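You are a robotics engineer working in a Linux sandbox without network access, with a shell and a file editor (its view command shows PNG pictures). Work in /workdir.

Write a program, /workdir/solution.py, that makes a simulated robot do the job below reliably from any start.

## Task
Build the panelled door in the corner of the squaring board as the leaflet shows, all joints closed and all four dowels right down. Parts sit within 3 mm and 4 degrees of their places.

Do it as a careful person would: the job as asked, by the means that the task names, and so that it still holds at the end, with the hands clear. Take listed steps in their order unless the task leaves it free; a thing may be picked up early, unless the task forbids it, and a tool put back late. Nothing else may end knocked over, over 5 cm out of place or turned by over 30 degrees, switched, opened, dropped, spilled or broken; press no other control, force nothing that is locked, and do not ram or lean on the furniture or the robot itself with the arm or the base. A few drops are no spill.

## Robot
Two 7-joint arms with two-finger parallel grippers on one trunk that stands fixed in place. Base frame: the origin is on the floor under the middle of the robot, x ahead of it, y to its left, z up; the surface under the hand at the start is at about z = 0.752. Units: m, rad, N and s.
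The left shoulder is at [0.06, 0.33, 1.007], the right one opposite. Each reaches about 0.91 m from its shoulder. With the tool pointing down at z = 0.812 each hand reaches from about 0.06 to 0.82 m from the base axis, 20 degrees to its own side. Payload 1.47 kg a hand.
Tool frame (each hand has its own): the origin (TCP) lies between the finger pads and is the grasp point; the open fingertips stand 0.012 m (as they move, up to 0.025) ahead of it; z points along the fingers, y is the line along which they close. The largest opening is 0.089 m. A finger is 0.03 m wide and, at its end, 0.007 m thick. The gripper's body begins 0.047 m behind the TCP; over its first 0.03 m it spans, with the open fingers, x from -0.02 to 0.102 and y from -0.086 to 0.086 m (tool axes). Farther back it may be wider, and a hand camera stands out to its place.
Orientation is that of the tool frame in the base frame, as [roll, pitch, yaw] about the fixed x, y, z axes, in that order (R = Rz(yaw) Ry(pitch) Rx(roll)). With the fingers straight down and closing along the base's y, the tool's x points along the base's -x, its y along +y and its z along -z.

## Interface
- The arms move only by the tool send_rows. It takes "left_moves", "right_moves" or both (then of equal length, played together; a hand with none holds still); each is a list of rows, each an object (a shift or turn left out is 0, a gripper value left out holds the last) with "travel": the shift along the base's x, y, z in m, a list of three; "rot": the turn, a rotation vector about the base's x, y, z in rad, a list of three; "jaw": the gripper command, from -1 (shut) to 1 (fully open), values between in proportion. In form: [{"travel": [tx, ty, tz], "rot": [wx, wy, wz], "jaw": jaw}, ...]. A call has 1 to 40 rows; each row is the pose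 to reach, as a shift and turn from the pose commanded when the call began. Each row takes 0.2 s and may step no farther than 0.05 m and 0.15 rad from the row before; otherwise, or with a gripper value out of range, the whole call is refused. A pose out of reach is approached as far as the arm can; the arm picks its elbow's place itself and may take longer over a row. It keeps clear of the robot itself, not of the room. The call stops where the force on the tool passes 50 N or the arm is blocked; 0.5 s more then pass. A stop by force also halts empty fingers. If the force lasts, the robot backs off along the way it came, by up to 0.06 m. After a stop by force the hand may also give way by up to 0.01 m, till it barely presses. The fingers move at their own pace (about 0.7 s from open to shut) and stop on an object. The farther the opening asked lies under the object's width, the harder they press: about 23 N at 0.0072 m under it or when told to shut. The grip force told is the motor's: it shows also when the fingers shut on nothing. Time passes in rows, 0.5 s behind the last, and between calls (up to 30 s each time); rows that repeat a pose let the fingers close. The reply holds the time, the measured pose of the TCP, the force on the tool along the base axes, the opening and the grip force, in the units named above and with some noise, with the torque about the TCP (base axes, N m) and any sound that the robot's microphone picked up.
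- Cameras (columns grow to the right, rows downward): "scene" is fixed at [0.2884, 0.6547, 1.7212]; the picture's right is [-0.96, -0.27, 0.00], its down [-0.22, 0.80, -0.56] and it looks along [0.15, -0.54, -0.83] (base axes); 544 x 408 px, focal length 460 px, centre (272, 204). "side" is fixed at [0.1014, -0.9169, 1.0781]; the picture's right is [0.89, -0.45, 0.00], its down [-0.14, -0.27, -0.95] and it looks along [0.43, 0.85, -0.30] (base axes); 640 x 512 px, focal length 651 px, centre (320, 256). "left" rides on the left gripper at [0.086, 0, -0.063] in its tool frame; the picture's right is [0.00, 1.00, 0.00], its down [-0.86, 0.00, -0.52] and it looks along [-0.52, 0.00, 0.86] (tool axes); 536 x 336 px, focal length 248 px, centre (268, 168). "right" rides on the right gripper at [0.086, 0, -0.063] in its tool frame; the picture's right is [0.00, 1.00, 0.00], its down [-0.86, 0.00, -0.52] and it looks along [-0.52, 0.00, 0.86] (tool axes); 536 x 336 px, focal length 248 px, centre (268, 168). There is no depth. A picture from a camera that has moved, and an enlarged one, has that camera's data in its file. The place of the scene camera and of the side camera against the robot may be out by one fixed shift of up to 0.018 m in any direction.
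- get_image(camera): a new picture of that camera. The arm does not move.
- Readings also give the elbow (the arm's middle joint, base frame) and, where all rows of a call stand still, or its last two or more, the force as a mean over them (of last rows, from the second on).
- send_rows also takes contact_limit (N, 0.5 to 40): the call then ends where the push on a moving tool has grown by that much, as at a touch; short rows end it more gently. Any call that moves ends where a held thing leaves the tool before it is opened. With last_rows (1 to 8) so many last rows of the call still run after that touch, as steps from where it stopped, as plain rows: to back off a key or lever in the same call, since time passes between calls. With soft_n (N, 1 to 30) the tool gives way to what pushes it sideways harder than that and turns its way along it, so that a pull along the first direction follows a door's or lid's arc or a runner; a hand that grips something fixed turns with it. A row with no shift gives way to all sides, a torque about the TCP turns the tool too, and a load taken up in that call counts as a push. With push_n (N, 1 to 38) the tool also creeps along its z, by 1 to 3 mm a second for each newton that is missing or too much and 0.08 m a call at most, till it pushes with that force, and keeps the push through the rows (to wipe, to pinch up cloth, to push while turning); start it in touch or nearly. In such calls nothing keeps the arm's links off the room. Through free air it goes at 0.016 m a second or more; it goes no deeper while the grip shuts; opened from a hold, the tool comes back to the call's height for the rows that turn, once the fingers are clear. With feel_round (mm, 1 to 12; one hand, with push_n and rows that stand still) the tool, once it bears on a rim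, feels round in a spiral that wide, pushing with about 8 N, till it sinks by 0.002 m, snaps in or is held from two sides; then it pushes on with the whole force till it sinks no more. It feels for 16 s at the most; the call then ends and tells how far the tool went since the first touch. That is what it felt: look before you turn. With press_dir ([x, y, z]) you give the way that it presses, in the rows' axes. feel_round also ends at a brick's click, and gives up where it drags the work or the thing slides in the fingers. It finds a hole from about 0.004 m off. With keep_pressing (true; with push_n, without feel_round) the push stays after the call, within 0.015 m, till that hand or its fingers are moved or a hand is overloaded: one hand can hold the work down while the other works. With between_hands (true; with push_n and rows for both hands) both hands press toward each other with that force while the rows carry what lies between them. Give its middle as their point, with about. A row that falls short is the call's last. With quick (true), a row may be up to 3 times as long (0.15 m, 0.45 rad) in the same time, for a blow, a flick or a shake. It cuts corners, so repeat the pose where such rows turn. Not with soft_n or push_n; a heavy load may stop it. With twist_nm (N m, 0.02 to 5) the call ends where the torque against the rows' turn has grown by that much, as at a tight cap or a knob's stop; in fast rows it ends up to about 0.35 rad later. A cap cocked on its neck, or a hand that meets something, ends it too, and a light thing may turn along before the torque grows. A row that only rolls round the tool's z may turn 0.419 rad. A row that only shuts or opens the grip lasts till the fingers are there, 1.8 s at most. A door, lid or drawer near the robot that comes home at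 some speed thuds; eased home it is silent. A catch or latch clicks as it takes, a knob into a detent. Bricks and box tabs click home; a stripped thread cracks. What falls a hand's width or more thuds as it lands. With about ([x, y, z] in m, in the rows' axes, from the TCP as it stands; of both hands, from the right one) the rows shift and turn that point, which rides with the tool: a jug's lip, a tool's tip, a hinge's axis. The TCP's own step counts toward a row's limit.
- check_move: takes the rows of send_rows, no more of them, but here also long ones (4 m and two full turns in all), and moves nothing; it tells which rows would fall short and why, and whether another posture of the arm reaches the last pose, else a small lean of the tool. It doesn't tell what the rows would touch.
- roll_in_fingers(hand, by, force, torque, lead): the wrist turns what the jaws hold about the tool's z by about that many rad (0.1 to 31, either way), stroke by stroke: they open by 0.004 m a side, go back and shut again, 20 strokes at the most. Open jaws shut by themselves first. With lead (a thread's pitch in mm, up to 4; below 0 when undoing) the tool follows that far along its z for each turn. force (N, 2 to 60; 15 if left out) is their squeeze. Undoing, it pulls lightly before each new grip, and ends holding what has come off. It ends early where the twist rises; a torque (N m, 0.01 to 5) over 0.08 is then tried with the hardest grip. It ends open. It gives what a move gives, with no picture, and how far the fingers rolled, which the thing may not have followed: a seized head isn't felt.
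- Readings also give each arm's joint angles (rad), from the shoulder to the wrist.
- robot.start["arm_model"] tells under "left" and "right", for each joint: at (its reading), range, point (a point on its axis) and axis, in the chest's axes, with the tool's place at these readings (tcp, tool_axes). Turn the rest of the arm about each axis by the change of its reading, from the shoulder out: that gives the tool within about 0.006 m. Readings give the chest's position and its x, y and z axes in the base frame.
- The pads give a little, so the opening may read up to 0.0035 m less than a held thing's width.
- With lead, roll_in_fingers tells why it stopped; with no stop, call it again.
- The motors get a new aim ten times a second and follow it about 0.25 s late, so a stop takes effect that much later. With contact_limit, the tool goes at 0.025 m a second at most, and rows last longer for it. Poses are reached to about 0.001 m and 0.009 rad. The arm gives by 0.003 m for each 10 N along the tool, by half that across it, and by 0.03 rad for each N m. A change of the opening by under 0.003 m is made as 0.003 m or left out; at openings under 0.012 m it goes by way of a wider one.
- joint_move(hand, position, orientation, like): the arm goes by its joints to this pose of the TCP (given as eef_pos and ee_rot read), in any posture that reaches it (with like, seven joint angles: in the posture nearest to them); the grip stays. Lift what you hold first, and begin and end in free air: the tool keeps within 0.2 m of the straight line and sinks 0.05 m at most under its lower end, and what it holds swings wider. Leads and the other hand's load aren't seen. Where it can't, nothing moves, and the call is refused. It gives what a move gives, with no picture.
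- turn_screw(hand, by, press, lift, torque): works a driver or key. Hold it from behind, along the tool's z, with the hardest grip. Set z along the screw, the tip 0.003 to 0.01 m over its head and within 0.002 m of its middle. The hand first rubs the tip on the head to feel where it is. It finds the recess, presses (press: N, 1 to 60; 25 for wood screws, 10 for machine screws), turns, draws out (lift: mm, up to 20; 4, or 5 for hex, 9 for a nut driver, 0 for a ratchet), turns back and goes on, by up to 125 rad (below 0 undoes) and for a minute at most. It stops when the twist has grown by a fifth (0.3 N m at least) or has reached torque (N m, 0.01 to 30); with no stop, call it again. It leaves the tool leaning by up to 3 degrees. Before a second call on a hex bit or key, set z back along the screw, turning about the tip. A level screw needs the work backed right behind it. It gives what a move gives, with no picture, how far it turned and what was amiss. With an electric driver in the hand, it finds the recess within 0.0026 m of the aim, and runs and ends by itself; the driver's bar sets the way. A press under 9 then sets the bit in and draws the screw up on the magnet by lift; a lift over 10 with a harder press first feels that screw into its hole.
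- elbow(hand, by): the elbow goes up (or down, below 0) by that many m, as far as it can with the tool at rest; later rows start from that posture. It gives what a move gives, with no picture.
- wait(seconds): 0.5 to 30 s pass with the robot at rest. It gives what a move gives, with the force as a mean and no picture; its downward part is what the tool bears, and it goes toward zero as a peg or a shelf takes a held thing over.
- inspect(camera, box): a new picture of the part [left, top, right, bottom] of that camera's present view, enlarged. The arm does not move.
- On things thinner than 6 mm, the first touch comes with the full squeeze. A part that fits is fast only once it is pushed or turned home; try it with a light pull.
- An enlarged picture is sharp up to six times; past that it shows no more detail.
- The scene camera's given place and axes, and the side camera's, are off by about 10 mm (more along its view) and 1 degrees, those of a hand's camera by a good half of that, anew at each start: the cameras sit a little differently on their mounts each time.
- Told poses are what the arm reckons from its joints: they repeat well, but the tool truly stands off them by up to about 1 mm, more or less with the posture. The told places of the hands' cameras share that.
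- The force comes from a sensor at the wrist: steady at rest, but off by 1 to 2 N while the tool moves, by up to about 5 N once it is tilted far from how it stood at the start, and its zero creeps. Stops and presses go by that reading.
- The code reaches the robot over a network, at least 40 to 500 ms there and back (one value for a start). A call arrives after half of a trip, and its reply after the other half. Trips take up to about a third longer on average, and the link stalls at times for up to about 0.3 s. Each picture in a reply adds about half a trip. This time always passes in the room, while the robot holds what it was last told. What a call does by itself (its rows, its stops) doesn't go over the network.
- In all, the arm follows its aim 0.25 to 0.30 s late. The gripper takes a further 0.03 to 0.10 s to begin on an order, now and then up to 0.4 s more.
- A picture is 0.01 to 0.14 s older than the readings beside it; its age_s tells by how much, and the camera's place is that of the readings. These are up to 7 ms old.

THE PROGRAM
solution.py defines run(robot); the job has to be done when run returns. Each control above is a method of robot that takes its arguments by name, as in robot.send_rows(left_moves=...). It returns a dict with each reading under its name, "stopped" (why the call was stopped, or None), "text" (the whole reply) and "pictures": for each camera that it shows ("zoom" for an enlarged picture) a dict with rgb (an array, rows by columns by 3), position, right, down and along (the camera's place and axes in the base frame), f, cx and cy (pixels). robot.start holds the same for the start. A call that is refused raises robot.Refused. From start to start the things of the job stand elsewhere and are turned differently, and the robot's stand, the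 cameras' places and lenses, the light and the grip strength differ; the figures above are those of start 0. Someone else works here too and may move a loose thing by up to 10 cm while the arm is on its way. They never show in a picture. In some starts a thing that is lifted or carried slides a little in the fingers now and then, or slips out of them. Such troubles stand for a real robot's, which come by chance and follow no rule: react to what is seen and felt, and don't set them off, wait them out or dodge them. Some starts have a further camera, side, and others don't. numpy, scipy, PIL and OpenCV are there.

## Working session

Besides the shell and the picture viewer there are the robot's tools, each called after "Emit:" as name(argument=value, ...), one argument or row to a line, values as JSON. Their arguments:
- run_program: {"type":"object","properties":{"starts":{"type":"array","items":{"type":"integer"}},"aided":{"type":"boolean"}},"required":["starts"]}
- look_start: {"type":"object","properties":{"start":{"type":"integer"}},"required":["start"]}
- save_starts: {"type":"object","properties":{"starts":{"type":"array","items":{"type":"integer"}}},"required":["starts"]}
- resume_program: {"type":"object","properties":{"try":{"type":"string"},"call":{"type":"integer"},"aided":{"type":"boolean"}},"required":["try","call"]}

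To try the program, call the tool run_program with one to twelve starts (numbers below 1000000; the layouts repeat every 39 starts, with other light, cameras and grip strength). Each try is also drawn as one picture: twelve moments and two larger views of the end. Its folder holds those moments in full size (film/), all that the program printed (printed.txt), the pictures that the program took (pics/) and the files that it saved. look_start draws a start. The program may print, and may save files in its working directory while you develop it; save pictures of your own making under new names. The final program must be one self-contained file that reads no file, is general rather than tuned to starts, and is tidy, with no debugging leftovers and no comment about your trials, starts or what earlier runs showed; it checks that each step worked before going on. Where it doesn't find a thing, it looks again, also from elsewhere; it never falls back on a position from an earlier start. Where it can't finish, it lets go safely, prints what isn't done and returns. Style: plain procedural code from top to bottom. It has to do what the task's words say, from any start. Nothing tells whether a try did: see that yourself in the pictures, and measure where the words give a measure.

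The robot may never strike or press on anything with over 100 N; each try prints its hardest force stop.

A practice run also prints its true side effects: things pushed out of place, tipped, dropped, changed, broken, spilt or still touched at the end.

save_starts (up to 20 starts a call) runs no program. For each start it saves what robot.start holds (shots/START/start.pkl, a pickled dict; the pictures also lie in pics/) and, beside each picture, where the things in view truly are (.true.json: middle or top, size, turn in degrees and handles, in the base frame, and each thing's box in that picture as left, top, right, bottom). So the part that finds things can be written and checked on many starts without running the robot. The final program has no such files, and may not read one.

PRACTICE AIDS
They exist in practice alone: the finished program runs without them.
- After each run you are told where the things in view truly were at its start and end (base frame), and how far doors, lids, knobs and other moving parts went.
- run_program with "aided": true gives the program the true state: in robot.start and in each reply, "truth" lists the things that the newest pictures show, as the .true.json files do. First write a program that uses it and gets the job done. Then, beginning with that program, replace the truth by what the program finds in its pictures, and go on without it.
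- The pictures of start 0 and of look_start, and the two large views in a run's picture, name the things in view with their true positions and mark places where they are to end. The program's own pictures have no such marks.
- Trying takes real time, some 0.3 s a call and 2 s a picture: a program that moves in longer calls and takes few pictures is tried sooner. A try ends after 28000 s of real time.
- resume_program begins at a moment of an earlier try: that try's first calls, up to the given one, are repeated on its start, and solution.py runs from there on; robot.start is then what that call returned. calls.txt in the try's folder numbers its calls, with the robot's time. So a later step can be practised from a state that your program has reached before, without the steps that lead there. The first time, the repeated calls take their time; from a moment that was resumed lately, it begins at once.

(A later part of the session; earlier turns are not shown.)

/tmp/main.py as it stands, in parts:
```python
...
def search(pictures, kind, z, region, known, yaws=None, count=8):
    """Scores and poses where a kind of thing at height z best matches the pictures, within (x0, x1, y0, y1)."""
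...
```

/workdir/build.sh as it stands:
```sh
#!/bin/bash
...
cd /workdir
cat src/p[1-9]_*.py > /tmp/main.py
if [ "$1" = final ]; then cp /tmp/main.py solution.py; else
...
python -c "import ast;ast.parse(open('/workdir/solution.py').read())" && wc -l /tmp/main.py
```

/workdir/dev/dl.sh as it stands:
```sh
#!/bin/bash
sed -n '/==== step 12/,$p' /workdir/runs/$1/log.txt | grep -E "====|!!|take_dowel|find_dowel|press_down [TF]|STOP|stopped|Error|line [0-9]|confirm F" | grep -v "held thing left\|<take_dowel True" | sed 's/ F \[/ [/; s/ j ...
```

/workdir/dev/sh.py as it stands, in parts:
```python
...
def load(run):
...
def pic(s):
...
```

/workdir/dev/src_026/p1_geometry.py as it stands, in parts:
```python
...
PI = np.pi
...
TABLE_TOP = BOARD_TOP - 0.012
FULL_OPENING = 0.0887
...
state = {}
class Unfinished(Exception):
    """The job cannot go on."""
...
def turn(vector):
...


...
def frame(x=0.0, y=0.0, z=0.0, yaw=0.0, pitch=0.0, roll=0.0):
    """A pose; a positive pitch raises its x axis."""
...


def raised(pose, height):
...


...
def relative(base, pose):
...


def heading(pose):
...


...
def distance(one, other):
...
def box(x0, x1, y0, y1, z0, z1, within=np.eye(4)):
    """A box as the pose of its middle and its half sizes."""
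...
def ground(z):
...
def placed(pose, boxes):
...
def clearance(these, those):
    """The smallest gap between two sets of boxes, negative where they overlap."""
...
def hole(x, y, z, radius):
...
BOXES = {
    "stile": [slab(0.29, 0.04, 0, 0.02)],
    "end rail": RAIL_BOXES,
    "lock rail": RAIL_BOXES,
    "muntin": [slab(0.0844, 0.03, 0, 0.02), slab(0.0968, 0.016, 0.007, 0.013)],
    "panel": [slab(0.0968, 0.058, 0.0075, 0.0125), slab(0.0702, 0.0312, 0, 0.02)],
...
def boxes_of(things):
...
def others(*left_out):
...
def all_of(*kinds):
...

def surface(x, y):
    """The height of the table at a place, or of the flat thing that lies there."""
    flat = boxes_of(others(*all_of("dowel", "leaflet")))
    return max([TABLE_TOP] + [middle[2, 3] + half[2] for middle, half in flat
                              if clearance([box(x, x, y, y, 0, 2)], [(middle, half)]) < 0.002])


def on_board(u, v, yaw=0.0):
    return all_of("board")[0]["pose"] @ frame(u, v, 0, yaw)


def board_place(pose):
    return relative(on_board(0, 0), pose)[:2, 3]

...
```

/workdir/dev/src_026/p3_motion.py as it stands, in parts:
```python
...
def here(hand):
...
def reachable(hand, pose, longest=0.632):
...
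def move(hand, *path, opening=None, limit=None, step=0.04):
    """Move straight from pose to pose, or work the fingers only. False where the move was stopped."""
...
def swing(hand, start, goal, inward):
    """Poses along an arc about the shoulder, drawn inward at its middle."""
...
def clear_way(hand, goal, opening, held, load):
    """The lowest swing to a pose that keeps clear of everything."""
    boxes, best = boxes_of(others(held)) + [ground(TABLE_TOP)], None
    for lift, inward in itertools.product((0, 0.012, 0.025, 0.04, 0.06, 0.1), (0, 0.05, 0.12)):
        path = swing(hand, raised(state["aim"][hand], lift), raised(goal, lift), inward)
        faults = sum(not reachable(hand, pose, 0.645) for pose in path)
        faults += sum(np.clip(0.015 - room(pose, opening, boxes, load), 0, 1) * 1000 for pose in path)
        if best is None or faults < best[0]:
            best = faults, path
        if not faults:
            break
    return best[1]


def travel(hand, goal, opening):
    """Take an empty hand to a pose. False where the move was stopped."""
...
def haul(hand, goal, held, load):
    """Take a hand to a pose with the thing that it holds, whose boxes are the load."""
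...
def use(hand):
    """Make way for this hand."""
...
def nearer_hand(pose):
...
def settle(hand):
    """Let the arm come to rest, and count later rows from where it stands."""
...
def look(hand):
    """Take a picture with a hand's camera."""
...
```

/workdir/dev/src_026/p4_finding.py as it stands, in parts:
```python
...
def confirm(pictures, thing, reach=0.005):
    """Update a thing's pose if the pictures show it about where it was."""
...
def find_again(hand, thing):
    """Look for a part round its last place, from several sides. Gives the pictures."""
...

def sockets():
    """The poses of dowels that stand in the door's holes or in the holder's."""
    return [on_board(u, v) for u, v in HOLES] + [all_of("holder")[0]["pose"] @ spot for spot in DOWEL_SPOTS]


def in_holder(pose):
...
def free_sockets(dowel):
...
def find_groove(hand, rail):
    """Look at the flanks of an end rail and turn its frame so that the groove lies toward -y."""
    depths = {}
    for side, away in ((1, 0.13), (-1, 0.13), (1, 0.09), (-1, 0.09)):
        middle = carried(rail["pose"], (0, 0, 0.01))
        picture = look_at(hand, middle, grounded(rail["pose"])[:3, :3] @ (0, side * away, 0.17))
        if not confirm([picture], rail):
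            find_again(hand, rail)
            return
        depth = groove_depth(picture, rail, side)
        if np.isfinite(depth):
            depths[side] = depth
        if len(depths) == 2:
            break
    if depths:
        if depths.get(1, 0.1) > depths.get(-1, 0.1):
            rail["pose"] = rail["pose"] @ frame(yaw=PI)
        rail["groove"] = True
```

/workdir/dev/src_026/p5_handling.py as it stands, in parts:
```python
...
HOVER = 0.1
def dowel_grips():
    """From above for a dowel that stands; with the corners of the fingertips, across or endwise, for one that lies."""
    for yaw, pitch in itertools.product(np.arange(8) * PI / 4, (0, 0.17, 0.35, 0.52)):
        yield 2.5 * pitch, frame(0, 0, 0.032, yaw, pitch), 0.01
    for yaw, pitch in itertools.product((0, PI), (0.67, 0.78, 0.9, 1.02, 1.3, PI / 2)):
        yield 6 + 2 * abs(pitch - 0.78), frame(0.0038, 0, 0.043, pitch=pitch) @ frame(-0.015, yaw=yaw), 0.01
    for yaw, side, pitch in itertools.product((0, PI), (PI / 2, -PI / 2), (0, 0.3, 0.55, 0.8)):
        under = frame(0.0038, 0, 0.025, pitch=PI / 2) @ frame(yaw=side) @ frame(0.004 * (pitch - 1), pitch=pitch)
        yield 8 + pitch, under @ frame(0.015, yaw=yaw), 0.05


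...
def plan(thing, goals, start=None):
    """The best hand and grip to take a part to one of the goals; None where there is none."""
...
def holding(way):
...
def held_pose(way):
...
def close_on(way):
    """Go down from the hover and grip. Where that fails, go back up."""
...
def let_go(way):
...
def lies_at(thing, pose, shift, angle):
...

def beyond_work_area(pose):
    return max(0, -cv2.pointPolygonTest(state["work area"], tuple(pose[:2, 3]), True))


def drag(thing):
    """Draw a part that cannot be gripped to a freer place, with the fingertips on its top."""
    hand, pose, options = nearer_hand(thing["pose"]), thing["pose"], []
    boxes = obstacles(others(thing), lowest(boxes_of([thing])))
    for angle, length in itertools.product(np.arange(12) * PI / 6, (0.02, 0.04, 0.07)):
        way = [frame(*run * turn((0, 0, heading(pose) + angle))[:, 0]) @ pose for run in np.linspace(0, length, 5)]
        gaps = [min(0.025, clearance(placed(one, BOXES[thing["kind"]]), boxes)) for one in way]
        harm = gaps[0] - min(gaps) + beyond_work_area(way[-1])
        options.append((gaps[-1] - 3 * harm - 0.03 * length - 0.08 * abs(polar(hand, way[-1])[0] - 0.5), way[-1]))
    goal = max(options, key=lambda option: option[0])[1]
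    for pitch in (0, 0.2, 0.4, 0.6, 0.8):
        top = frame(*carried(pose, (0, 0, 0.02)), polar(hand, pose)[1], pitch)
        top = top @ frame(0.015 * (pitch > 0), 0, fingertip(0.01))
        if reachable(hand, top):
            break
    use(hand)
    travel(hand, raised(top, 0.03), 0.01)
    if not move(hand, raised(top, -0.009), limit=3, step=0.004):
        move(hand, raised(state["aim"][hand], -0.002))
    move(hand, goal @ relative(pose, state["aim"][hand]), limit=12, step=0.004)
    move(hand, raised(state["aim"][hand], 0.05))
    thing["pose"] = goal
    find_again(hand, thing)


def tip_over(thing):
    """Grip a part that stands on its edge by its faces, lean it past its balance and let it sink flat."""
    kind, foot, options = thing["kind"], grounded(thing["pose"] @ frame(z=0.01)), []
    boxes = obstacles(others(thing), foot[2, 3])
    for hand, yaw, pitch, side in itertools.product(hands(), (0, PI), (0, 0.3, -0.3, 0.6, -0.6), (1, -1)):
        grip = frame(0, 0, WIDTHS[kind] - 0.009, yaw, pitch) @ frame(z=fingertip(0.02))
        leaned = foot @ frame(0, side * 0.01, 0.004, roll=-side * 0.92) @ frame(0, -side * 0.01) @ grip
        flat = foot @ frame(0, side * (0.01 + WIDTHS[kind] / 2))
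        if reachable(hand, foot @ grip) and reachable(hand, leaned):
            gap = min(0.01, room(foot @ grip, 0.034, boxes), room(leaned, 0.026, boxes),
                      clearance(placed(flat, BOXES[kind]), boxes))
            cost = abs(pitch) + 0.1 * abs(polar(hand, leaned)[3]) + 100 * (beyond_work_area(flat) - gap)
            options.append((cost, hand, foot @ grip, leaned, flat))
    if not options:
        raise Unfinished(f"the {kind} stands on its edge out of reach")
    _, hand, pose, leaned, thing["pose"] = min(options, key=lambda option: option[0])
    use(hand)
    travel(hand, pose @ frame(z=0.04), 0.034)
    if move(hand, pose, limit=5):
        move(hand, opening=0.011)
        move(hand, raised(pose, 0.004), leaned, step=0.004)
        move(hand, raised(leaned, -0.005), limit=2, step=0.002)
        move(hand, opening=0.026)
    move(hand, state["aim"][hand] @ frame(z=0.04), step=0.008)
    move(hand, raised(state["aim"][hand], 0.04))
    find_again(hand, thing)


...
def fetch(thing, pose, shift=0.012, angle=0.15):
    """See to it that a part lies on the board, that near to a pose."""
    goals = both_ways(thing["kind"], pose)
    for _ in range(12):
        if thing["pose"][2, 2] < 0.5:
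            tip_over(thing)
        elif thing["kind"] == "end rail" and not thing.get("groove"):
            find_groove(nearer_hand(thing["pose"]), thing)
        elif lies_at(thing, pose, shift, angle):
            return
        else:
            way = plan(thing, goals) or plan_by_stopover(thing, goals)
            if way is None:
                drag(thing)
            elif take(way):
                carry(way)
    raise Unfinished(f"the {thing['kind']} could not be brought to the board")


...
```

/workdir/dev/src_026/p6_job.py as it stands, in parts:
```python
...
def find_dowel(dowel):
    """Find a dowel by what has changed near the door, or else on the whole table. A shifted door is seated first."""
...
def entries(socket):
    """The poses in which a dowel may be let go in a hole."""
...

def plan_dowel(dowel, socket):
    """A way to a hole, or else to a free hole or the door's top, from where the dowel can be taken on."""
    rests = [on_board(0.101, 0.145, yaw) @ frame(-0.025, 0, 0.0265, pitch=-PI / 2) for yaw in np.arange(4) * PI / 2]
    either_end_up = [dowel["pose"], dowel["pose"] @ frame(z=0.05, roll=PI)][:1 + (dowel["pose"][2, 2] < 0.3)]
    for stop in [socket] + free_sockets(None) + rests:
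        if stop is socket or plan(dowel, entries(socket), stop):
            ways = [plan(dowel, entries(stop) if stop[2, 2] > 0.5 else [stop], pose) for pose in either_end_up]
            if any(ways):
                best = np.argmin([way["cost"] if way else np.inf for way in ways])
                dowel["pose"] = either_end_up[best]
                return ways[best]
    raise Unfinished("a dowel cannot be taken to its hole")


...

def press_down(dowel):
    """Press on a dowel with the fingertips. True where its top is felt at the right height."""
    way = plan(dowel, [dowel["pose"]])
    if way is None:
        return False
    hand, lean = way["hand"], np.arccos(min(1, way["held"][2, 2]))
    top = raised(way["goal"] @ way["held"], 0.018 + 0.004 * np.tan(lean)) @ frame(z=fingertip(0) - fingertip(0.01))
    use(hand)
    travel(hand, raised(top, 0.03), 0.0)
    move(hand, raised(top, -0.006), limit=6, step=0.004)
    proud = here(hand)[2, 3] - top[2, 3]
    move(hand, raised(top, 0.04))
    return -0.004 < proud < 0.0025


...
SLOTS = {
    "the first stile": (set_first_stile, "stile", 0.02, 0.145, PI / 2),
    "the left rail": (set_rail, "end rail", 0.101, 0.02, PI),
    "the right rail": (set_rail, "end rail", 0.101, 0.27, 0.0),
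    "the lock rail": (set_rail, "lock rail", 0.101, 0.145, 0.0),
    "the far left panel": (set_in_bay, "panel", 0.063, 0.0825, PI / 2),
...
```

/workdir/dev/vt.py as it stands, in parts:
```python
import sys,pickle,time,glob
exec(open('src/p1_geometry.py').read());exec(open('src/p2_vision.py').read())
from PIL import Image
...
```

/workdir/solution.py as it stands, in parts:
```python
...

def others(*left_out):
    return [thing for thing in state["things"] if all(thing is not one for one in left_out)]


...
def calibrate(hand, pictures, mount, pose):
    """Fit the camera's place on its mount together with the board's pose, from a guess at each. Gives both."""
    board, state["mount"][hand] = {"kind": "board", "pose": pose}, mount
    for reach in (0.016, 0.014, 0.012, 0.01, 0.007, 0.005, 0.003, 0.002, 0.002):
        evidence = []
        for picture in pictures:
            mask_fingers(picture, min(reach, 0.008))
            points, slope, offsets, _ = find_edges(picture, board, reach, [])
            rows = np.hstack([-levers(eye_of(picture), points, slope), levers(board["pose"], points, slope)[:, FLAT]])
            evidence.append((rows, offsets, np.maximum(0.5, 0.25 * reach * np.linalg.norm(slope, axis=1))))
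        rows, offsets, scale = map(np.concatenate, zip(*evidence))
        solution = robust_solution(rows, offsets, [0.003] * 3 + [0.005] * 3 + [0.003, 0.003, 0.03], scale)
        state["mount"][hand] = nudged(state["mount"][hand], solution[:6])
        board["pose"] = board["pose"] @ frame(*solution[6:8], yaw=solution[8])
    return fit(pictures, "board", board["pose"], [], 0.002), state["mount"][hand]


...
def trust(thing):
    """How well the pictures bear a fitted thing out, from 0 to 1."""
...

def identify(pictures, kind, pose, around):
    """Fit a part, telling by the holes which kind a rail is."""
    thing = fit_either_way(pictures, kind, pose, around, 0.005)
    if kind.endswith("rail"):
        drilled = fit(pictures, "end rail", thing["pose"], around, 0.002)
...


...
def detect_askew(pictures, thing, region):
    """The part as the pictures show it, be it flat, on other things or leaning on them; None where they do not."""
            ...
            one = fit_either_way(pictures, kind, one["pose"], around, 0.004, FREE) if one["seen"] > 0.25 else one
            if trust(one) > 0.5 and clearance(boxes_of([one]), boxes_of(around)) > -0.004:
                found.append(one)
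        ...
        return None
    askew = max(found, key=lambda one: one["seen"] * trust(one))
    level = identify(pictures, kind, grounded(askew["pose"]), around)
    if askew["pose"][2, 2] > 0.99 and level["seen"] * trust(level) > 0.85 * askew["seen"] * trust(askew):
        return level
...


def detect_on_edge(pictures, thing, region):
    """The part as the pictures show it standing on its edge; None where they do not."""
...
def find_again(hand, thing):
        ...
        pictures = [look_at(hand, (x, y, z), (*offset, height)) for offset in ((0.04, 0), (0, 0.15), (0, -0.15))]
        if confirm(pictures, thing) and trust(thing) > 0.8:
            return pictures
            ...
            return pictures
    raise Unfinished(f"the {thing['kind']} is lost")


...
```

```bash
cd /workdir && python - <<'E'
def sub(p,*pairs):
    s=open(p).read()
    for a,b in pairs:
        assert s.count(a)==1,(p,a)
        s=s.replace(a,b)
    open(p,'w').write(s)
def between(p,a,b):
    s=open(p).read(); return s[s.index(a):s.index(b)]
p='src/p1_geometry.py'
sub(p,(between(p,'def surface(','def on_board('),'''def surface(x, y):
    """The height of the table at a place, or of the board, the holder or the finished door there."""
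    flat = boxes_of(all_of("board", "holder")) + [box(0, 0.202, 0, 0.29, 0, 0.02, on_board(0, 0))]
    return max([TABLE_TOP] + [middle[2, 3] + half[2] for middle, half in flat
                              if clearance([box(x, x, y, y, 0, 2)], [(middle, half)]) < 0.002])


def depth_in_work_area(pose):
    """How far a pose lies inside the area that the things took up at the start; negative outside."""
    return cv2.pointPolygonTest(state["work area"], tuple(pose[:2, 3]), True)


'''))
p='src/p3_motion.py'
sub(p,('''    """The lowest swing to a pose that keeps clear of everything."""
    boxes, best = boxes_of(others(held)) + [ground(TABLE_TOP)], None
    for lift, inward in itertools.product((0, 0.012, 0.025, 0.04, 0.06, 0.1), (0, 0.05, 0.12)):
''','''    """The lowest swing to a pose that keeps clear of everything. A dowel could roll off, so it keeps to the middle."""
    boxes, best, bends = boxes_of(others(held)) + [ground(TABLE_TOP)], None, [0, 0.05, 0.12]
    if held and held["kind"] == "dowel":
        bends.sort(key=lambda bend: -np.mean([depth_in_work_area(pose)
                                              for pose in swing(hand, state["aim"][hand], goal, bend)]))
    for lift, inward in itertools.product((0, 0.012, 0.025, 0.04, 0.06, 0.1), bends):
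'''))
p='src/p4_finding.py'
sub(p,('''        if not confirm([picture], rail):
            find_again(hand, rail)
            return
''','''        if not confirm([picture], rail) and has_moved(hand, rail):
            return
'''),('''def sockets():''','''def has_moved(hand, thing):
    """Look for a part again. True where it no longer lies as it did."""
    before = thing["pose"]
    find_again(hand, thing)
    return distance(before, thing["pose"]) > 0.004 or abs(heading(relative(before, thing["pose"]))) > 0.1


def sockets():'''))
p='src/p5_handling.py'
sub(p,(between(p,'def beyond_work_area','def drag('),''),
('harm = gaps[0] - min(gaps) + beyond_work_area(way[-1])','harm = gaps[0] - min(gaps) - min(0, depth_in_work_area(way[-1]))'),
('+ 100 * (beyond_work_area(flat) - gap)','- 100 * (min(0, depth_in_work_area(flat)) + gap)'),
('''    for _ in range(12):
        if thing["pose"][2, 2] < 0.5:
            tip_over(thing)
        elif thing["kind"] == "end rail" and not thing.get("groove"):
            find_groove(nearer_hand(thing["pose"]), thing)
        elif lies_at(thing, pose, shift, angle):
            return
''','''    for attempt in range(15):
        there = lies_at(thing, pose, shift, angle)
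        if thing["pose"][2, 2] < 0.5:
            tip_over(thing)
        elif thing["kind"] == "end rail" and not thing.get("groove") and (there or attempt % 3 < 2):
            find_groove(nearer_hand(thing["pose"]), thing)
        elif there:
            return
'''),
('''    for yaw, pitch in itertools.product((0, PI), (0.67, 0.78, 0.9, 1.02, 1.3, PI / 2)):
        yield 6 + 2 * abs(pitch - 0.78), frame(0.0038, 0, 0.043, pitch=pitch) @ frame(-0.015, yaw=yaw), 0.01
''','''    for yaw, pitch, spin in itertools.product((0, PI), (0.67, 0.78, 0.9, 1.02, 1.3, PI / 2), (0, 0.25, -0.25)):
        under = frame(yaw=spin) @ frame(0.0018 if spin else 0.0038, 0, 0.043, pitch=pitch)
        yield 6 + 2 * abs(pitch - 0.78) + 16 * abs(spin), under @ frame(-0.015, yaw=yaw), 0.01
'''))
p='src/p6_job.py'
sub(p,(between(p,'def plan_dowel','def press_down'),'''def rests():
    """The poses in which a dowel may be laid on the middle of the door."""
    return [on_board(0.101, 0.145, yaw) @ frame(-0.025, 0, 0.0265, pitch=-PI / 2) for yaw in np.arange(4) * PI / 2]


def plan_dowel(dowel, socket):
    """A way to a hole, or else to a free hole or the door's top, from where the dowel can be taken on."""
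    either_end_up = [dowel["pose"], dowel["pose"] @ frame(z=0.05, roll=PI)][:1 + (dowel["pose"][2, 2] < 0.3)]
    for stop in [socket] + free_sockets(None) + rests():
        if stop is socket or plan(dowel, entries(socket), stop):
            ways = [plan(dowel, entries(stop) if stop[2, 2] > 0.5 else [stop], pose) for pose in either_end_up]
            if any(ways):
                best = np.argmin([way["cost"] if way else np.inf for way in ways])
                dowel["pose"] = either_end_up[best]
                return ways[best]
    raise Unfinished("a dowel cannot be taken to its hole")


def take_dowel(way):
    """Look that the holder is still in its place and grip a dowel. Where that fails, find out where it is now."""
    hand, dowel, holder = way["hand"], way["thing"], all_of("holder")[0]
    planned = dowel["pose"]
    hover = planned @ way["grip"] @ frame(z=HOVER)
    use(hand)
    travel(hand, hover, FULL_OPENING)
    if in_holder(planned):
        stored = [(one, relative(holder["pose"], one["pose"])) for one in all_of("dowel") if in_holder(one["pose"])]
        if not confirm([look(hand)], holder):
            find_again(hand, holder)
            travel(hand, hover, FULL_OPENING)
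        for one, spot in stored:
            one["pose"] = holder["pose"] @ spot
        if distance(planned, dowel["pose"]) > 0.005:
            return False
    settle(hand)
    if close_on(way):
        return True
    find_dowel(dowel)
    return False


def lower_dowel(way, pose):
    """Carry the dowel in the hand over a pose and let it down, feeling round for the hole. True where it got there."""
    hand, goal = way["hand"], pose @ way["held"]
    if move(hand, raised(state["aim"][hand], 0.035)) and holding(way):
        haul(hand, raised(goal, 0.028), way["thing"], placed(np.linalg.inv(way["held"]), BOXES["dowel"]))
        settle(hand)
    for x, y in ((0, 0), (1, 0), (-1, 0), (0, 1), (0, -1), (2, 0), (-2, 0), (3, 0), (-3, 0), (4, 0), (-4, 0)):
        height = here(hand)[2, 3] - goal[2, 3]
        if not holding(way) or height < 0.009:
            break
        shift = frame(*turn((0, 0, heading(goal))) @ (0.0025 * x, 0.0025 * y, 0))
        if x or y:
            move(hand, raised(state["aim"][hand], 0.006), raised(shift @ goal, height + 0.006))
        move(hand, shift @ goal, limit=5, step=0.004)
    return holding(way) and distance(held_pose(way), pose) < 0.014


def drop_in(way):
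    """Take the dowel in the hand to its goal. One that finds no hole is laid on the door, or put back."""
    dowel, there = way["thing"], lower_dowel(way, way["goal"])
    if holding(way) and not there:
        places = [rest for rest in rests() if (rest @ way["held"])[2, 2] > 0.55 and reachable(way["hand"], rest @ way["held"])]
        lower_dowel(way, places[0] if places else dowel["pose"])
    let_go(way)
    if there and way["goal"][2, 2] > 0.5:
        dowel["pose"] = raised(way["goal"], -0.006)
    else:
        find_dowel(dowel)


'''))
E
./build.sh final
cat > /tmp/t.py <<'E'
exec(open('/workdir/dev/sh.py').read().split("if __name__")[0])
for run,mid,axis in (('12',[.572,.002,.777],[.5,.87,0]),('14',[.8,.09,.745],[-.95,.31,0]),('81',[.796,.222,.745],[.41,-.91,0]),('85',[.776,.01,.745],[-.05,1,0])):
    f=sorted(glob.glob('/workdir/runs/027_start%s/state*.pkl'%run),key=lambda f:int(re.search(r'state(\d+)',f).group(1)))[-1]
    st,n=pickle.load(open(f,'rb'));state.update(st)
    S=load('027_start'+run);state['things']=S[max(S)]['things']
    d=[t for t in all_of('dowel') if 'slot' in t and not t.get('set')][0]
    axis=np.array(axis);d['pose']=frame(*np.array(mid)-.025*axis,np.arctan2(axis[1],axis[0]),-PI/2);t=time.time()
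    try: w=plan_dowel(d,on_board(*SLOTS[d['slot']][2:]));print(run,surface(*mid[:2]),w['hand'],w['cost'],w['width'],np.round(w['goal'][:3,3],3),w['goal'][2,2],time.time()-t)
    except Unfinished as e: print(run,e,time.time()-t)
E
python /tmp/t.py
```

```text
1580 /tmp/main.py
12 0.772 right 6.9492844097353155 0.01 [ 0.47  -0.224  0.758] 1.0 0.7861371040344238
14 0.74 left 13.666385105890308 0.01 [ 0.671 -0.05   0.778] 6.123233995736764e-17 2.2814977169036865
81 0.74 left 14.845572130017894 0.01 [ 0.671 -0.1    0.778] 6.123233995736766e-17 1.9171078205108643
85 a dowel cannot be taken to its hole 3.567660331726074
```

```bash
cd /workdir && cat > /tmp/t.py <<'E'
exec(open('/workdir/dev/sh.py').read().split("if __name__")[0])
for run,mid,axis in (('12',[.572,.002,.777],[.5,.87,0]),('14',[.8,.09,.745],[-.95,.31,0]),('81',[.796,.222,.745],[.41,-.91,0]),('86',None,None)):
    f=sorted(glob.glob('/workdir/runs/027_start%s/state*.pkl'%run),key=lambda f:int(re.search(r'state(\d+)',f).group(1)))[-1]
    st,n=pickle.load(open(f,'rb'));state.update(st)
    S=load('027_start'+run);n=max(S) if mid else sorted(S)[-30];st['things']=state['things']=S[n]['things'];st['active']=S[n]['hand']
    if mid:
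        d=[t for t in all_of('dowel') if 'slot' in t and not t.get('set')][0]
        axis=np.array(axis);d['pose']=frame(*np.array(mid)-.025*axis,np.arctan2(axis[1],axis[0]),-PI/2)
        if 'earlier' not in st:
            N=[k for k in sorted(S) if k>int(re.search(r'state(\d+)',f).group(1))][:14];P=[pic(S[k]) for k in N]
            pickle.dump((P[8:],P[:8][::-1]),open('/workdir/runs/027_start%s/earlier.pkl'%run,'wb'));st['earlier']=None
    pickle.dump((st,n),open('/workdir/runs/027_start%s/state%d.pkl'%(run,n),'wb'));print(run,n)
E
python /tmp/t.py
```

```text
12 754
14 838
81 987
86 222
```

```bash
cd /workdir && ./build.sh 987 99 027_start81
```

```text
1580 /tmp/main.py
```

Emit:
resume_program(
  try="027_start81",
  call=987,
  aided=true,
)

```text
start 81: the program ran to its end; ended at 1793 s after 79 calls; force stops 0; side effects: none; picture: runs/028_start81/film.png
truly, at the start (base frame, m): door stile middle [0.598, 0.122, 0.75], turned -2.0 degrees; end rail middle [0.487, 0.367, 0.75], turned 33.0 degrees; short muntin middle [0.656, -0.327, 0.75], turned -86.0 degrees; raised panel middle [0.565, -0.34, 0.75], turned -90.0 degrees; raised panel middle [0.478, -0.332, 0.75], turned 105.0 degrees; door stile middle [0.6, 0.192, 0.75], turned 0.0 degrees; end rail middle [0.657, 0.398, 0.75], turned 89.0 degrees; short muntin middle [0.691, -0.55, 0.75], turned 73.0 degrees; raised panel middle [0.597, -0.445, 0.75], turned -173.0 degrees; raised panel middle [0.461, -0.488, 0.75], turned -82.0 degrees; lock rail middle [0.737, -0.381, 0.75], turned -162.0 degrees; walnut dowel middle [0.748, 0.32, 0.771], turned -96.0 degrees; walnut dowel middle [0.792, 0.316, 0.771], turned -96.0 degrees; walnut dowel middle [0.743, 0.276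, 0.771], turned -96.0 degrees; walnut dowel middle [0.787, 0.272, 0.771], turned -96.0 degrees
truly, at the end (base frame, m): door stile middle [0.726, -0.1, 0.762], turned -90.0 degrees; end rail middle [0.646, 0.025, 0.762], turned -90.0 degrees; short muntin middle [0.647, -0.037, 0.762], turned 90.0 degrees; raised panel middle [0.684, -0.163, 0.762], turned 90.0 degrees; raised panel middle [0.684, -0.037, 0.762], turned -90.0 degrees; door stile middle [0.565, -0.099, 0.762], turned 90.0 degrees; end rail middle [0.645, -0.224, 0.762], turned 90.0 degrees; short muntin middle [0.647, -0.162, 0.762], turned -90.0 degrees; raised panel middle [0.608, -0.037, 0.762], turned -90.0 degrees; raised panel middle [0.609, -0.162, 0.762], turned 90.0 degrees; lock rail middle [0.645, -0.1, 0.762], turned -90.0 degrees; walnut dowel middle [0.57, 0.025, 0.777], turned -120.0 degrees; walnut dowel middle [0.721, 0.025, 0.777], turned -119.0 degrees; walnut dowel middle [0.569, -0.224, 0.777], turned 45.0 degrees; walnut dowel middle [0.721, -0.225, 0.777], turned 112.0 degrees
solution.py:1485: UserWarning: Gimbal lock detected. Setting third angle to zero since it is not possible to uniquely determine all angles.
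  if take_dowel(way):
```

```bash
cd /workdir && ./build.sh 838 99 027_start14
```

```text
1580 /tmp/main.py
```

Emit:
resume_program(
  try="027_start14",
  call=838,
  aided=true,
)

```text
start 14: the program ran to its end; ended at 1468 s after 118 calls; force stops 0; side effects: none; picture: runs/029_start14/film.png
truly, at the start (base frame, m): door stile middle [0.635, 0.164, 0.75], turned -6.0 degrees; end rail middle [0.519, 0.326, 0.75], turned -91.0 degrees; short muntin middle [0.642, -0.299, 0.75], turned -84.0 degrees; raised panel middle [0.559, -0.328, 0.75], turned -96.0 degrees; raised panel middle [0.472, -0.289, 0.75], turned 94.0 degrees; door stile middle [0.649, 0.237, 0.75], turned -179.0 degrees; end rail middle [0.486, 0.496, 0.75], turned -34.0 degrees; short muntin middle [0.642, -0.431, 0.75], turned -90.0 degrees; raised panel middle [0.541, -0.469, 0.75], turned -75.0 degrees; raised panel middle [0.442, -0.496, 0.75], turned -73.0 degrees; lock rail middle [0.716, -0.379, 0.75], turned -173.0 degrees; walnut dowel middle [0.705, 0.381, 0.771], turned -75.0 degrees; walnut dowel middle [0.748, 0.392, 0.771], turned -75.0 degrees; walnut dowel middle [0.716, 0.338, 0.771], turned -75.0 degrees; walnut dowel middle [0.759, 0.349, 0.771], turned -75.0 degrees
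truly, at the end (base frame, m): door stile middle [0.726, -0.05, 0.762], turned -90.0 degrees; end rail middle [0.646, 0.075, 0.762], turned -90.0 degrees; short muntin middle [0.647, 0.013, 0.762], turned 90.0 degrees; raised panel middle [0.684, -0.113, 0.762], turned -90.0 degrees; raised panel middle [0.684, 0.013, 0.762], turned 90.0 degrees; door stile middle [0.565, -0.05, 0.762], turned 90.0 degrees; end rail middle [0.645, -0.174, 0.762], turned 90.0 degrees; short muntin middle [0.647, -0.112, 0.762], turned 90.0 degrees; raised panel middle [0.609, 0.012, 0.762], turned 90.0 degrees; raised panel middle [0.609, -0.112, 0.762], turned 90.0 degrees; lock rail middle [0.645, -0.049, 0.762], turned -90.0 degrees; walnut dowel middle [0.721, -0.175, 0.777], turned 135.0 degrees; walnut dowel middle [0.721, 0.075, 0.777], turned -120.0 degrees; walnut dowel middle [0.569, -0.175, 0.777], turned -104.0 degrees; walnut dowel middle [0.57, 0.075, 0.777], turned -117.0 degrees
```

```bash
cd /workdir && ./build.sh 222 3 027_start86
```

```text
1580 /tmp/main.py
```

Emit:
resume_program(
  try="027_start86",
  call=222,
  aided=true,
)

```text
start 86: the program ran to its end; ended at 746 s after 122 calls; force stops 0; side effects: none; picture: runs/030_start86/film.png
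truly, at the start (base frame, m): door stile middle [0.565, 0.115, 0.75], turned -2.0 degrees; end rail middle [0.523, 0.28, 0.75], turned -88.0 degrees; short muntin middle [0.648, -0.349, 0.75], turned -87.0 degrees; raised panel middle [0.575, -0.344, 0.75], turned -93.0 degrees; raised panel middle [0.461, -0.375, 0.75], turned 100.0 degrees; door stile middle [0.571, 0.202, 0.75], turned 2.0 degrees; end rail middle [0.549, 0.419, 0.75], turned -47.0 degrees; short muntin middle [0.799, -0.4, 0.75], turned 0.0 degrees; raised panel middle [0.569, -0.463, 0.75], turned -94.0 degrees; raised panel middle [0.534, -0.574, 0.75], turned 174.0 degrees; lock rail middle [0.703, -0.368, 0.75], turned -1.0 degrees; walnut dowel middle [0.67, 0.332, 0.771], turned -84.0 degrees; walnut dowel middle [0.714, 0.337, 0.771], turned -84.0 degrees; walnut dowel middle [0.675, 0.289, 0.771], turned -84.0 degrees; walnut dowel middle [0.719, 0.293, 0.771], turned -84.0 degrees
truly, at the end (base frame, m): door stile middle [0.726, -0.1, 0.762], turned -90.0 degrees; end rail middle [0.645, 0.024, 0.762], turned -90.0 degrees; short muntin middle [0.648, -0.349, 0.75], turned -87.0 degrees; raised panel middle [0.575, -0.344, 0.75], turned -93.0 degrees; raised panel middle [0.461, -0.375, 0.75], turned 100.0 degrees; door stile middle [0.571, 0.202, 0.75], turned 2.0 degrees; end rail middle [0.645, -0.224, 0.762], turned 90.0 degrees; short muntin middle [0.799, -0.4, 0.75], turned 0.0 degrees; raised panel middle [0.569, -0.463, 0.75], turned -94.0 degrees; raised panel middle [0.534, -0.574, 0.75], turned 174.0 degrees; lock rail middle [0.703, -0.368, 0.75], turned -1.0 degrees; walnut dowel middle [0.67, 0.332, 0.771], turned -84.0 degrees; walnut dowel middle [0.714, 0.337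, 0.771], turned -84.0 degrees; walnut dowel middle [0.675, 0.289, 0.771], turned -84.0 degrees; walnut dowel middle [0.719, 0.293, 0.771], turned -84.0 degrees
Stopped: last step. Not done: the lock rail, the far left panel, the far right panel, the left muntin, the right muntin, the near left panel, the near right panel, the second stile, the near right dowel, the far right dowel, the near left dowel, the far left dowel.
```

```bash
cd /workdir && sed -i 's/==== step 12/==== step 1[2-5]/' dev/dl.sh; dev/dl.sh 028_start81 | grep -v STOP; dev/dl.sh 029_start14 | grep -v STOP; grep -E "<find_ag|tip_over|drag|take " runs/030_start86/log.txt | cut -c1-150 | head -16
```

```text
==== step 15 the far left dowel after call 988 real 2 cpu 2
>take_dowel left dowel cost 14.8 shift -23 z 28.0 ypr [-166. 90. 0.] open 26 from (785.8 244.8 745.0 -65.7) to B(76.0 145.0 26.5 0.0)
 >find_dowel (785.8 244.8 745.0 -65.7) [0.786 0.245]
 <find_dowel B(101.2 146.9 25.0 -179.9) mid [ 0.646 -0.102 0.777] axis [1. 0. 0.] truth-est [-0. 1. 0.] yaw 90.0 tilt 90
>take_dowel left dowel cost 7.3 shift -24 z 53.3 ypr [180. 38. 0.] open 26 from B(76.2 146.9 25.0 -179.9) to B(25.0 20.0 6.0 90.0)
<press_down True
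==== step 16 check after call 1041 real 147 cpu 27
 !! OFF [-0.2 -4.2 0. ] [-0.002 0.007 -0.005]
==== end 1066 real 196 cpu 29
==== step 13 the far right dowel after call 839 real 1 cpu 2
>take_dowel left dowel cost 13.7 shift -27 z 43.3 ypr [-166. 58. -0.] open 26 from (823.8 82.2 745.0 161.9) to B(76.0 145.0 26.5 -0.0)
 >find_dowel (823.8 82.2 745.0 161.9) [0.824 0.082]
 <find_dowel B(101.2 143.3 25.0 -180.0) mid [ 0.646 -0.048 0.777] axis [1. 0. 0.] truth-est [-1. -0. 0.] yaw -88.0 tilt 90
>take_dowel right dowel cost 7.9 shift -24 z 53.3 ypr [180. 38. 0.] open 26 from B(76.2 143.3 25.0 -180.0) to B(25.0 270.0 6.0 -90.0)
<press_down True
==== step 14 the near left dowel after call 895 real 157 cpu 21
>take_dowel left dowel cost 0.7 shift 0 z 57.1 ypr [0. 0. 0.] open 26 from (758.8 349.5 746.0 14.3) to B(177.0 20.0 6.0 150.0)
<press_down True
==== step 15 the far left dowel after call 914 real 198 cpu 22
>take_dowel left dowel cost 0.4 shift -4 z 56.7 ypr [ 0. -10. 0.] open 26 from (747.9 391.8 746.0 14.3) to B(25.0 20.0 6.0 150.0)
 !! OFF [ 1.1 -0.9 5.3] [ 0. -0.005 0. ]
<press_down True
==== step 16 check after call 931 real 234 cpu 23
==== end 956 real 292 cpu 26
<find_again ('(570.1 169.7 751.1 2.4)', 'tilt 34', 'truth-est(0.6 -11.0 -6.0 -0 tilt 35)')
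<find_again ('(570.2 169.8 751.4 2.4)', 'tilt 35', 'truth-est(0.5 -11.3 -6.1 -0 tilt 35)')
>take left end rail cost 1.6 shift 0 z 33.8 ypr [ 0.  0. -4.] open 55 from (570.1 169.8 751.5 2.3) to B(150.0 45.0 0.0 180.0)
<take True
>take left end rail cost 2.4 shift 0 z 38.1 ypr [0. 0. 0.] open 54 from B(150.8 45.9 0.0 180.0) to B(101.0 20.0 0.0 180.0)
<take True
>take left end rail cost 1.4 shift 8 z 30.8 ypr [ 0. 20.  0.] open 54 from (549.7 418.3 740.0 42.8) to B(150.0 260.0 0.0 0.0)
<take True
>take right end rail cost 0.7 shift 0 z 27.1 ypr [180.   0.   0.] open 54 from B(153.2 261.0 0.0 0.4) to B(101.0 270.0 0.0 0.0)
<take True
```

```bash
cd /workdir && for f in runs/02[67]_start*/log.txt; do sed -n '/==== step 16/,$p' $f | grep confirm | python -c "
import sys,re,numpy as np
o=[]
for l in sys.stdin:
    m=re.search(r'(True|False) (.*?) B?\(.*\[(.*)\] ([0-9.]+)',l); s=np.array(m.group(3).split(),float); o.append('%s%.2f'%(m.group(2)[0],np.nanmin([s[0],np.fmax(s[1],s[2]),3*float(m.group(4)),s[2]+.4])))
if o: print(*o)"; done | head -20; grep -E "confirm True end rail.*\[(0.5|0.6)" -A1 runs/026_start5*/log.txt | cut -c6-150 | head -8; grep -E "^review.*e0.[34]" runs/02[67]*/log.txt | cut -c6-120 | head
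```

```text
s0.96 s1.00 e0.99 e1.00 l0.99 m1.00 m1.00
s1.00 s1.00 e1.00 e0.99 l1.00 m1.00 m1.00
s1.00 s1.00 e0.99 e1.00 l1.00 m1.00 m1.00
s1.00 s0.99 e1.00 e0.97 l1.00 m1.00 m1.00
s0.93 s1.00 e1.00 e0.97 l1.00 m1.00 m0.98
s1.00 s0.99 e1.00 e1.00 l1.00 m1.00 m1.00
s1.00 s0.95 e1.00 e0.97 l1.00 m1.00 m1.00
s1.00 s1.00 e1.00 e1.00 l0.96 m1.00 m1.00
s1.00 s1.00 e1.00 e1.00 l1.00 m1.00 m1.00
s1.00 s1.00 e1.00 e1.00 l0.95 m1.00 m1.00
s1.00 s1.00 e1.00 e1.00 l0.96 m1.00 m0.95
s1.00 s1.00 e1.00 e1.00 l1.00 m1.00 m1.00
s1.00 s1.00 e1.00 e1.00 l0.84 m0.94 m1.00
s1.00 s1.00 e1.00 e0.97 l1.00 m1.00 m1.00
s1.00 s1.00 e0.99 e1.00 l1.00 m1.00 m1.00
s0.63 s1.00 e1.00 e0.92 l0.89 m0.98 m0.91
s1.00 s1.00 e1.00 e1.00 l1.00 m1.00 m1.00
s1.00 s0.99 e1.00 e0.99 l0.95 m1.00 m1.00
026_start53/log.txt:review s1.00 e0.35 e1.00 l1.00 m1.00 m1.00 p1.00 p1.00
026_start53/log.txt:review s1.00 e0.43 e1.00 l1.00 m1.00 m1.00 p1.00 p1.00 p1.00 p1.00
026_start54/log.txt:review s1.00 e0.39 e1.00 l1.00 m1.00 m1.00 p1.00 p1.00 p0.98 p0.59
```

```bash
cd /workdir && cat > dev/ed.py <<'E'
def sub(p,*pairs):
    s=open(p).read()
    for a,b in pairs:
        assert s.count(a)==1,(p,s.count(a),a)
        s=s.replace(a,b)
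    open(p,'w').write(s)
def between(p,a,b):
    s=open(p).read(); return s[s.index(a):s.index(b)]
P1,P2,P3,P4,P5,P6=['/workdir/src/'+n+'.py' for n in 'p1_geometry p2_vision p3_motion p4_finding p5_handling p6_job'.split()]
E
python - <<'E'
exec(open('/workdir/dev/ed.py').read())
sub(P1,('def others(*left_out):','''def bodies_of(things):
    """The boxes of these things without their tenons and tongues, which may lie inside other parts."""
    return [(middle, half) for middle, half in boxes_of(things) if half[2] > 0.004]


def others(*left_out):'''))
sub(P4,('clearance(boxes_of([one]), boxes_of(around)) > -0.004','clearance(bodies_of([one]), bodies_of(around)) > -0.004'),
(between(P4,'        if confirm(pictures, thing) and trust(thing) > 0.8:','    raise Unfinished(f"the {thing'),'''        found = [thing] if confirm(pictures, thing) else []
        if not found or trust(thing) < 0.8:
            region = (x - span, x + span, y - span, y + span)
            found += filter(None, (detect_askew(pictures, thing, region), detect_on_edge(pictures, thing, region)))
        if found:
            best = max(found, key=evidence)
            if best is not thing:
                thing.update(pose=best["pose"], groove=False)
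            return pictures
'''),
('askew = max(found, key=lambda one: one["seen"] * trust(one))','askew = max(found, key=evidence)'),
('level["seen"] * trust(level) > 0.85 * askew["seen"] * trust(askew)','evidence(level) > 0.85 * evidence(askew)'),
('def identify(','''def evidence(thing):
    """A measure by which to compare fits to the same pictures."""
    return thing["seen"] * trust(thing)


def identify('''))
sub(P2,('        evidence = []\n','        equations = []\n'),('evidence.append((rows','equations.append((rows'),('zip(*evidence))','zip(*equations))'))
E
./build.sh final; awk 'length>120{print FILENAME": "FNR": "$0}' src/*.py; python -m pyflakes solution.py 2>&1 | head; python - <<'E'
import ast,re
s=open('/workdir/solution.py').read();t=ast.parse(s)
names=[n.name for n in t.body if isinstance(n,(ast.FunctionDef,ast.ClassDef))]+[x.id for n in t.body if isinstance(n,ast.Assign) for tg in n.targets for x in ast.walk(tg) if isinstance(x,ast.Name)]
print([n for n in names if len(re.findall(r'\b'+n+r'\b',s))<2])
E
time python dev/fa.py '027_start*' | grep -E "BAD|LOST|no truth" | cut -c1-160
```

```text
1592 /tmp/main.py
src/p2_vision.py: 50:     points, run, outward = carried(pose, pieces[:, :3]), pieces[:, 3:6] @ pose[:3, :3].T, pieces[:, 6:9] @ pose[:3, :3].T
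src/p2_vision.py: 59:     slope = np.stack([((project(picture, points + 1e-5 * axis) - middle) * across).sum(1) / 1e-5 for axis in np.eye(3)], 1)
src/p2_vision.py: 176:     xs, ys = (np.arange(-pad, int((high - low) / CELL) + pad + 1) * CELL + low for low, high in (region[:2], region[2:]))
src/p4_finding.py: 86:     fixed = others() + [stand for stand in sorted(stands, key=lambda one: -one["seen"])[:1] if stand["support"][END] > 0.5]
src/p4_finding.py: 105:     found = max((fit(pictures, thing["kind"], thing["pose"], others(thing), span) for span in (reach, 0.002)), key=trust)
src/p4_finding.py: 115:     slants = [frame(pitch=0.018 * a / length, roll=0.012 * b / width) for a, b in ((0, 0), (1, 0), (-1, 0), (0, 1), (0, -1))]
src/p4_finding.py: 181:     return [pose for pose in sockets() if all(distance(pose, one["pose"]) > 0.01 for one in all_of("dowel") if one is not dowel)]
src/p4_finding.py: 216:     rods = [best_rod(pictures, *points[i, j, 0, :2], boxes) for i, j in sorted(peaks, key=lambda at: -field[tuple(at)])[:3]]
src/p5_handling.py: 251:         way = plan(thing, [min(both_ways(thing["kind"], end), key=lambda one: abs(heading(relative(one, thing["pose"]))))])
src/p6_job.py: 105:         then, now = (fit(views, "stile", stile["pose"], others(stile, dowel), 0.008)["pose"] for views in (near, pictures))
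src/p6_job.py: 185:         places = [rest for rest in rests() if (rest @ way["held"])[2, 2] > 0.55 and reachable(way["hand"], rest @ way["held"])]
python3.13: No module named pyflakes
[]
027_start19 251 end rail views 3 err [1. 0. 0.] yaw 14 tilt 90/90 27s BAD ['on_edge 1.00 3.00']
027_start80 79 stile views 3 err [ 0. -0.  0.] yaw -180 tilt 0/180 16s BAD ['askew 0.97 2.90']
real	7m6.326s
user	13m31.775s
sys	0m1.565s
```

```bash
cd /workdir && cat build.sh && awk 'length>120 {print FILENAME": "FNR": "$0}' src/*.py; wc -l src/*.py solution.py
```

```text
#!/bin/bash
# build.sh final | build.sh [resume-call last-step resume-dir]
cd /workdir
cat src/p[1-9]_*.py > /tmp/main.py
if [ "$1" = final ]; then cp /tmp/main.py solution.py; else
{ cat /tmp/main.py; echo; echo "FIRST, LAST, RESUME = ${1:-0}, ${2:-99}, '${3}'"; echo "DROP = ${DROP:-0, 0}"; echo "FORCE = [${FORCE}]"; cat dev/tail.py; } > solution.py; fi
python -c "import ast;ast.parse(open('/workdir/solution.py').read())" && wc -l /tmp/main.py
src/p2_vision.py: 50:     points, run, outward = carried(pose, pieces[:, :3]), pieces[:, 3:6] @ pose[:3, :3].T, pieces[:, 6:9] @ pose[:3, :3].T
src/p2_vision.py: 59:     slope = np.stack([((project(picture, points + 1e-5 * axis) - middle) * across).sum(1) / 1e-5 for axis in np.eye(3)], 1)
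src/p2_vision.py: 176:     xs, ys = (np.arange(-pad, int((high - low) / CELL) + pad + 1) * CELL + low for low, high in (region[:2], region[2:]))
src/p4_finding.py: 86:     fixed = others() + [stand for stand in sorted(stands, key=lambda one: -one["seen"])[:1] if stand["support"][END] > 0.5]
src/p4_finding.py: 105:     found = max((fit(pictures, thing["kind"], thing["pose"], others(thing), span) for span in (reach, 0.002)), key=trust)
src/p4_finding.py: 115:     slants = [frame(pitch=0.018 * a / length, roll=0.012 * b / width) for a, b in ((0, 0), (1, 0), (-1, 0), (0, 1), (0, -1))]
src/p4_finding.py: 181:     return [pose for pose in sockets() if all(distance(pose, one["pose"]) > 0.01 for one in all_of("dowel") if one is not dowel)]
src/p4_finding.py: 216:     rods = [best_rod(pictures, *points[i, j, 0, :2], boxes) for i, j in sorted(peaks, key=lambda at: -field[tuple(at)])[:3]]
src/p5_handling.py: 251:         way = plan(thing, [min(both_ways(thing["kind"], end), key=lambda one: abs(heading(relative(one, thing["pose"]))))])
src/p6_job.py: 105:         then, now = (fit(views, "stile", stile["pose"], others(stile, dowel), 0.008)["pose"] for views in (near, pictures))
src/p6_job.py: 185:         places = [rest for rest in rests() if (rest @ way["held"])[2, 2] > 0.55 and reachable(way["hand"], rest @ way["held"])]
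   282 src/p1_geometry.py
   245 src/p2_vision.py
   199 src/p3_motion.py
   256 src/p4_finding.py
   295 src/p5_handling.py
   315 src/p6_job.py
  1592 solution.py
  3184 total
```

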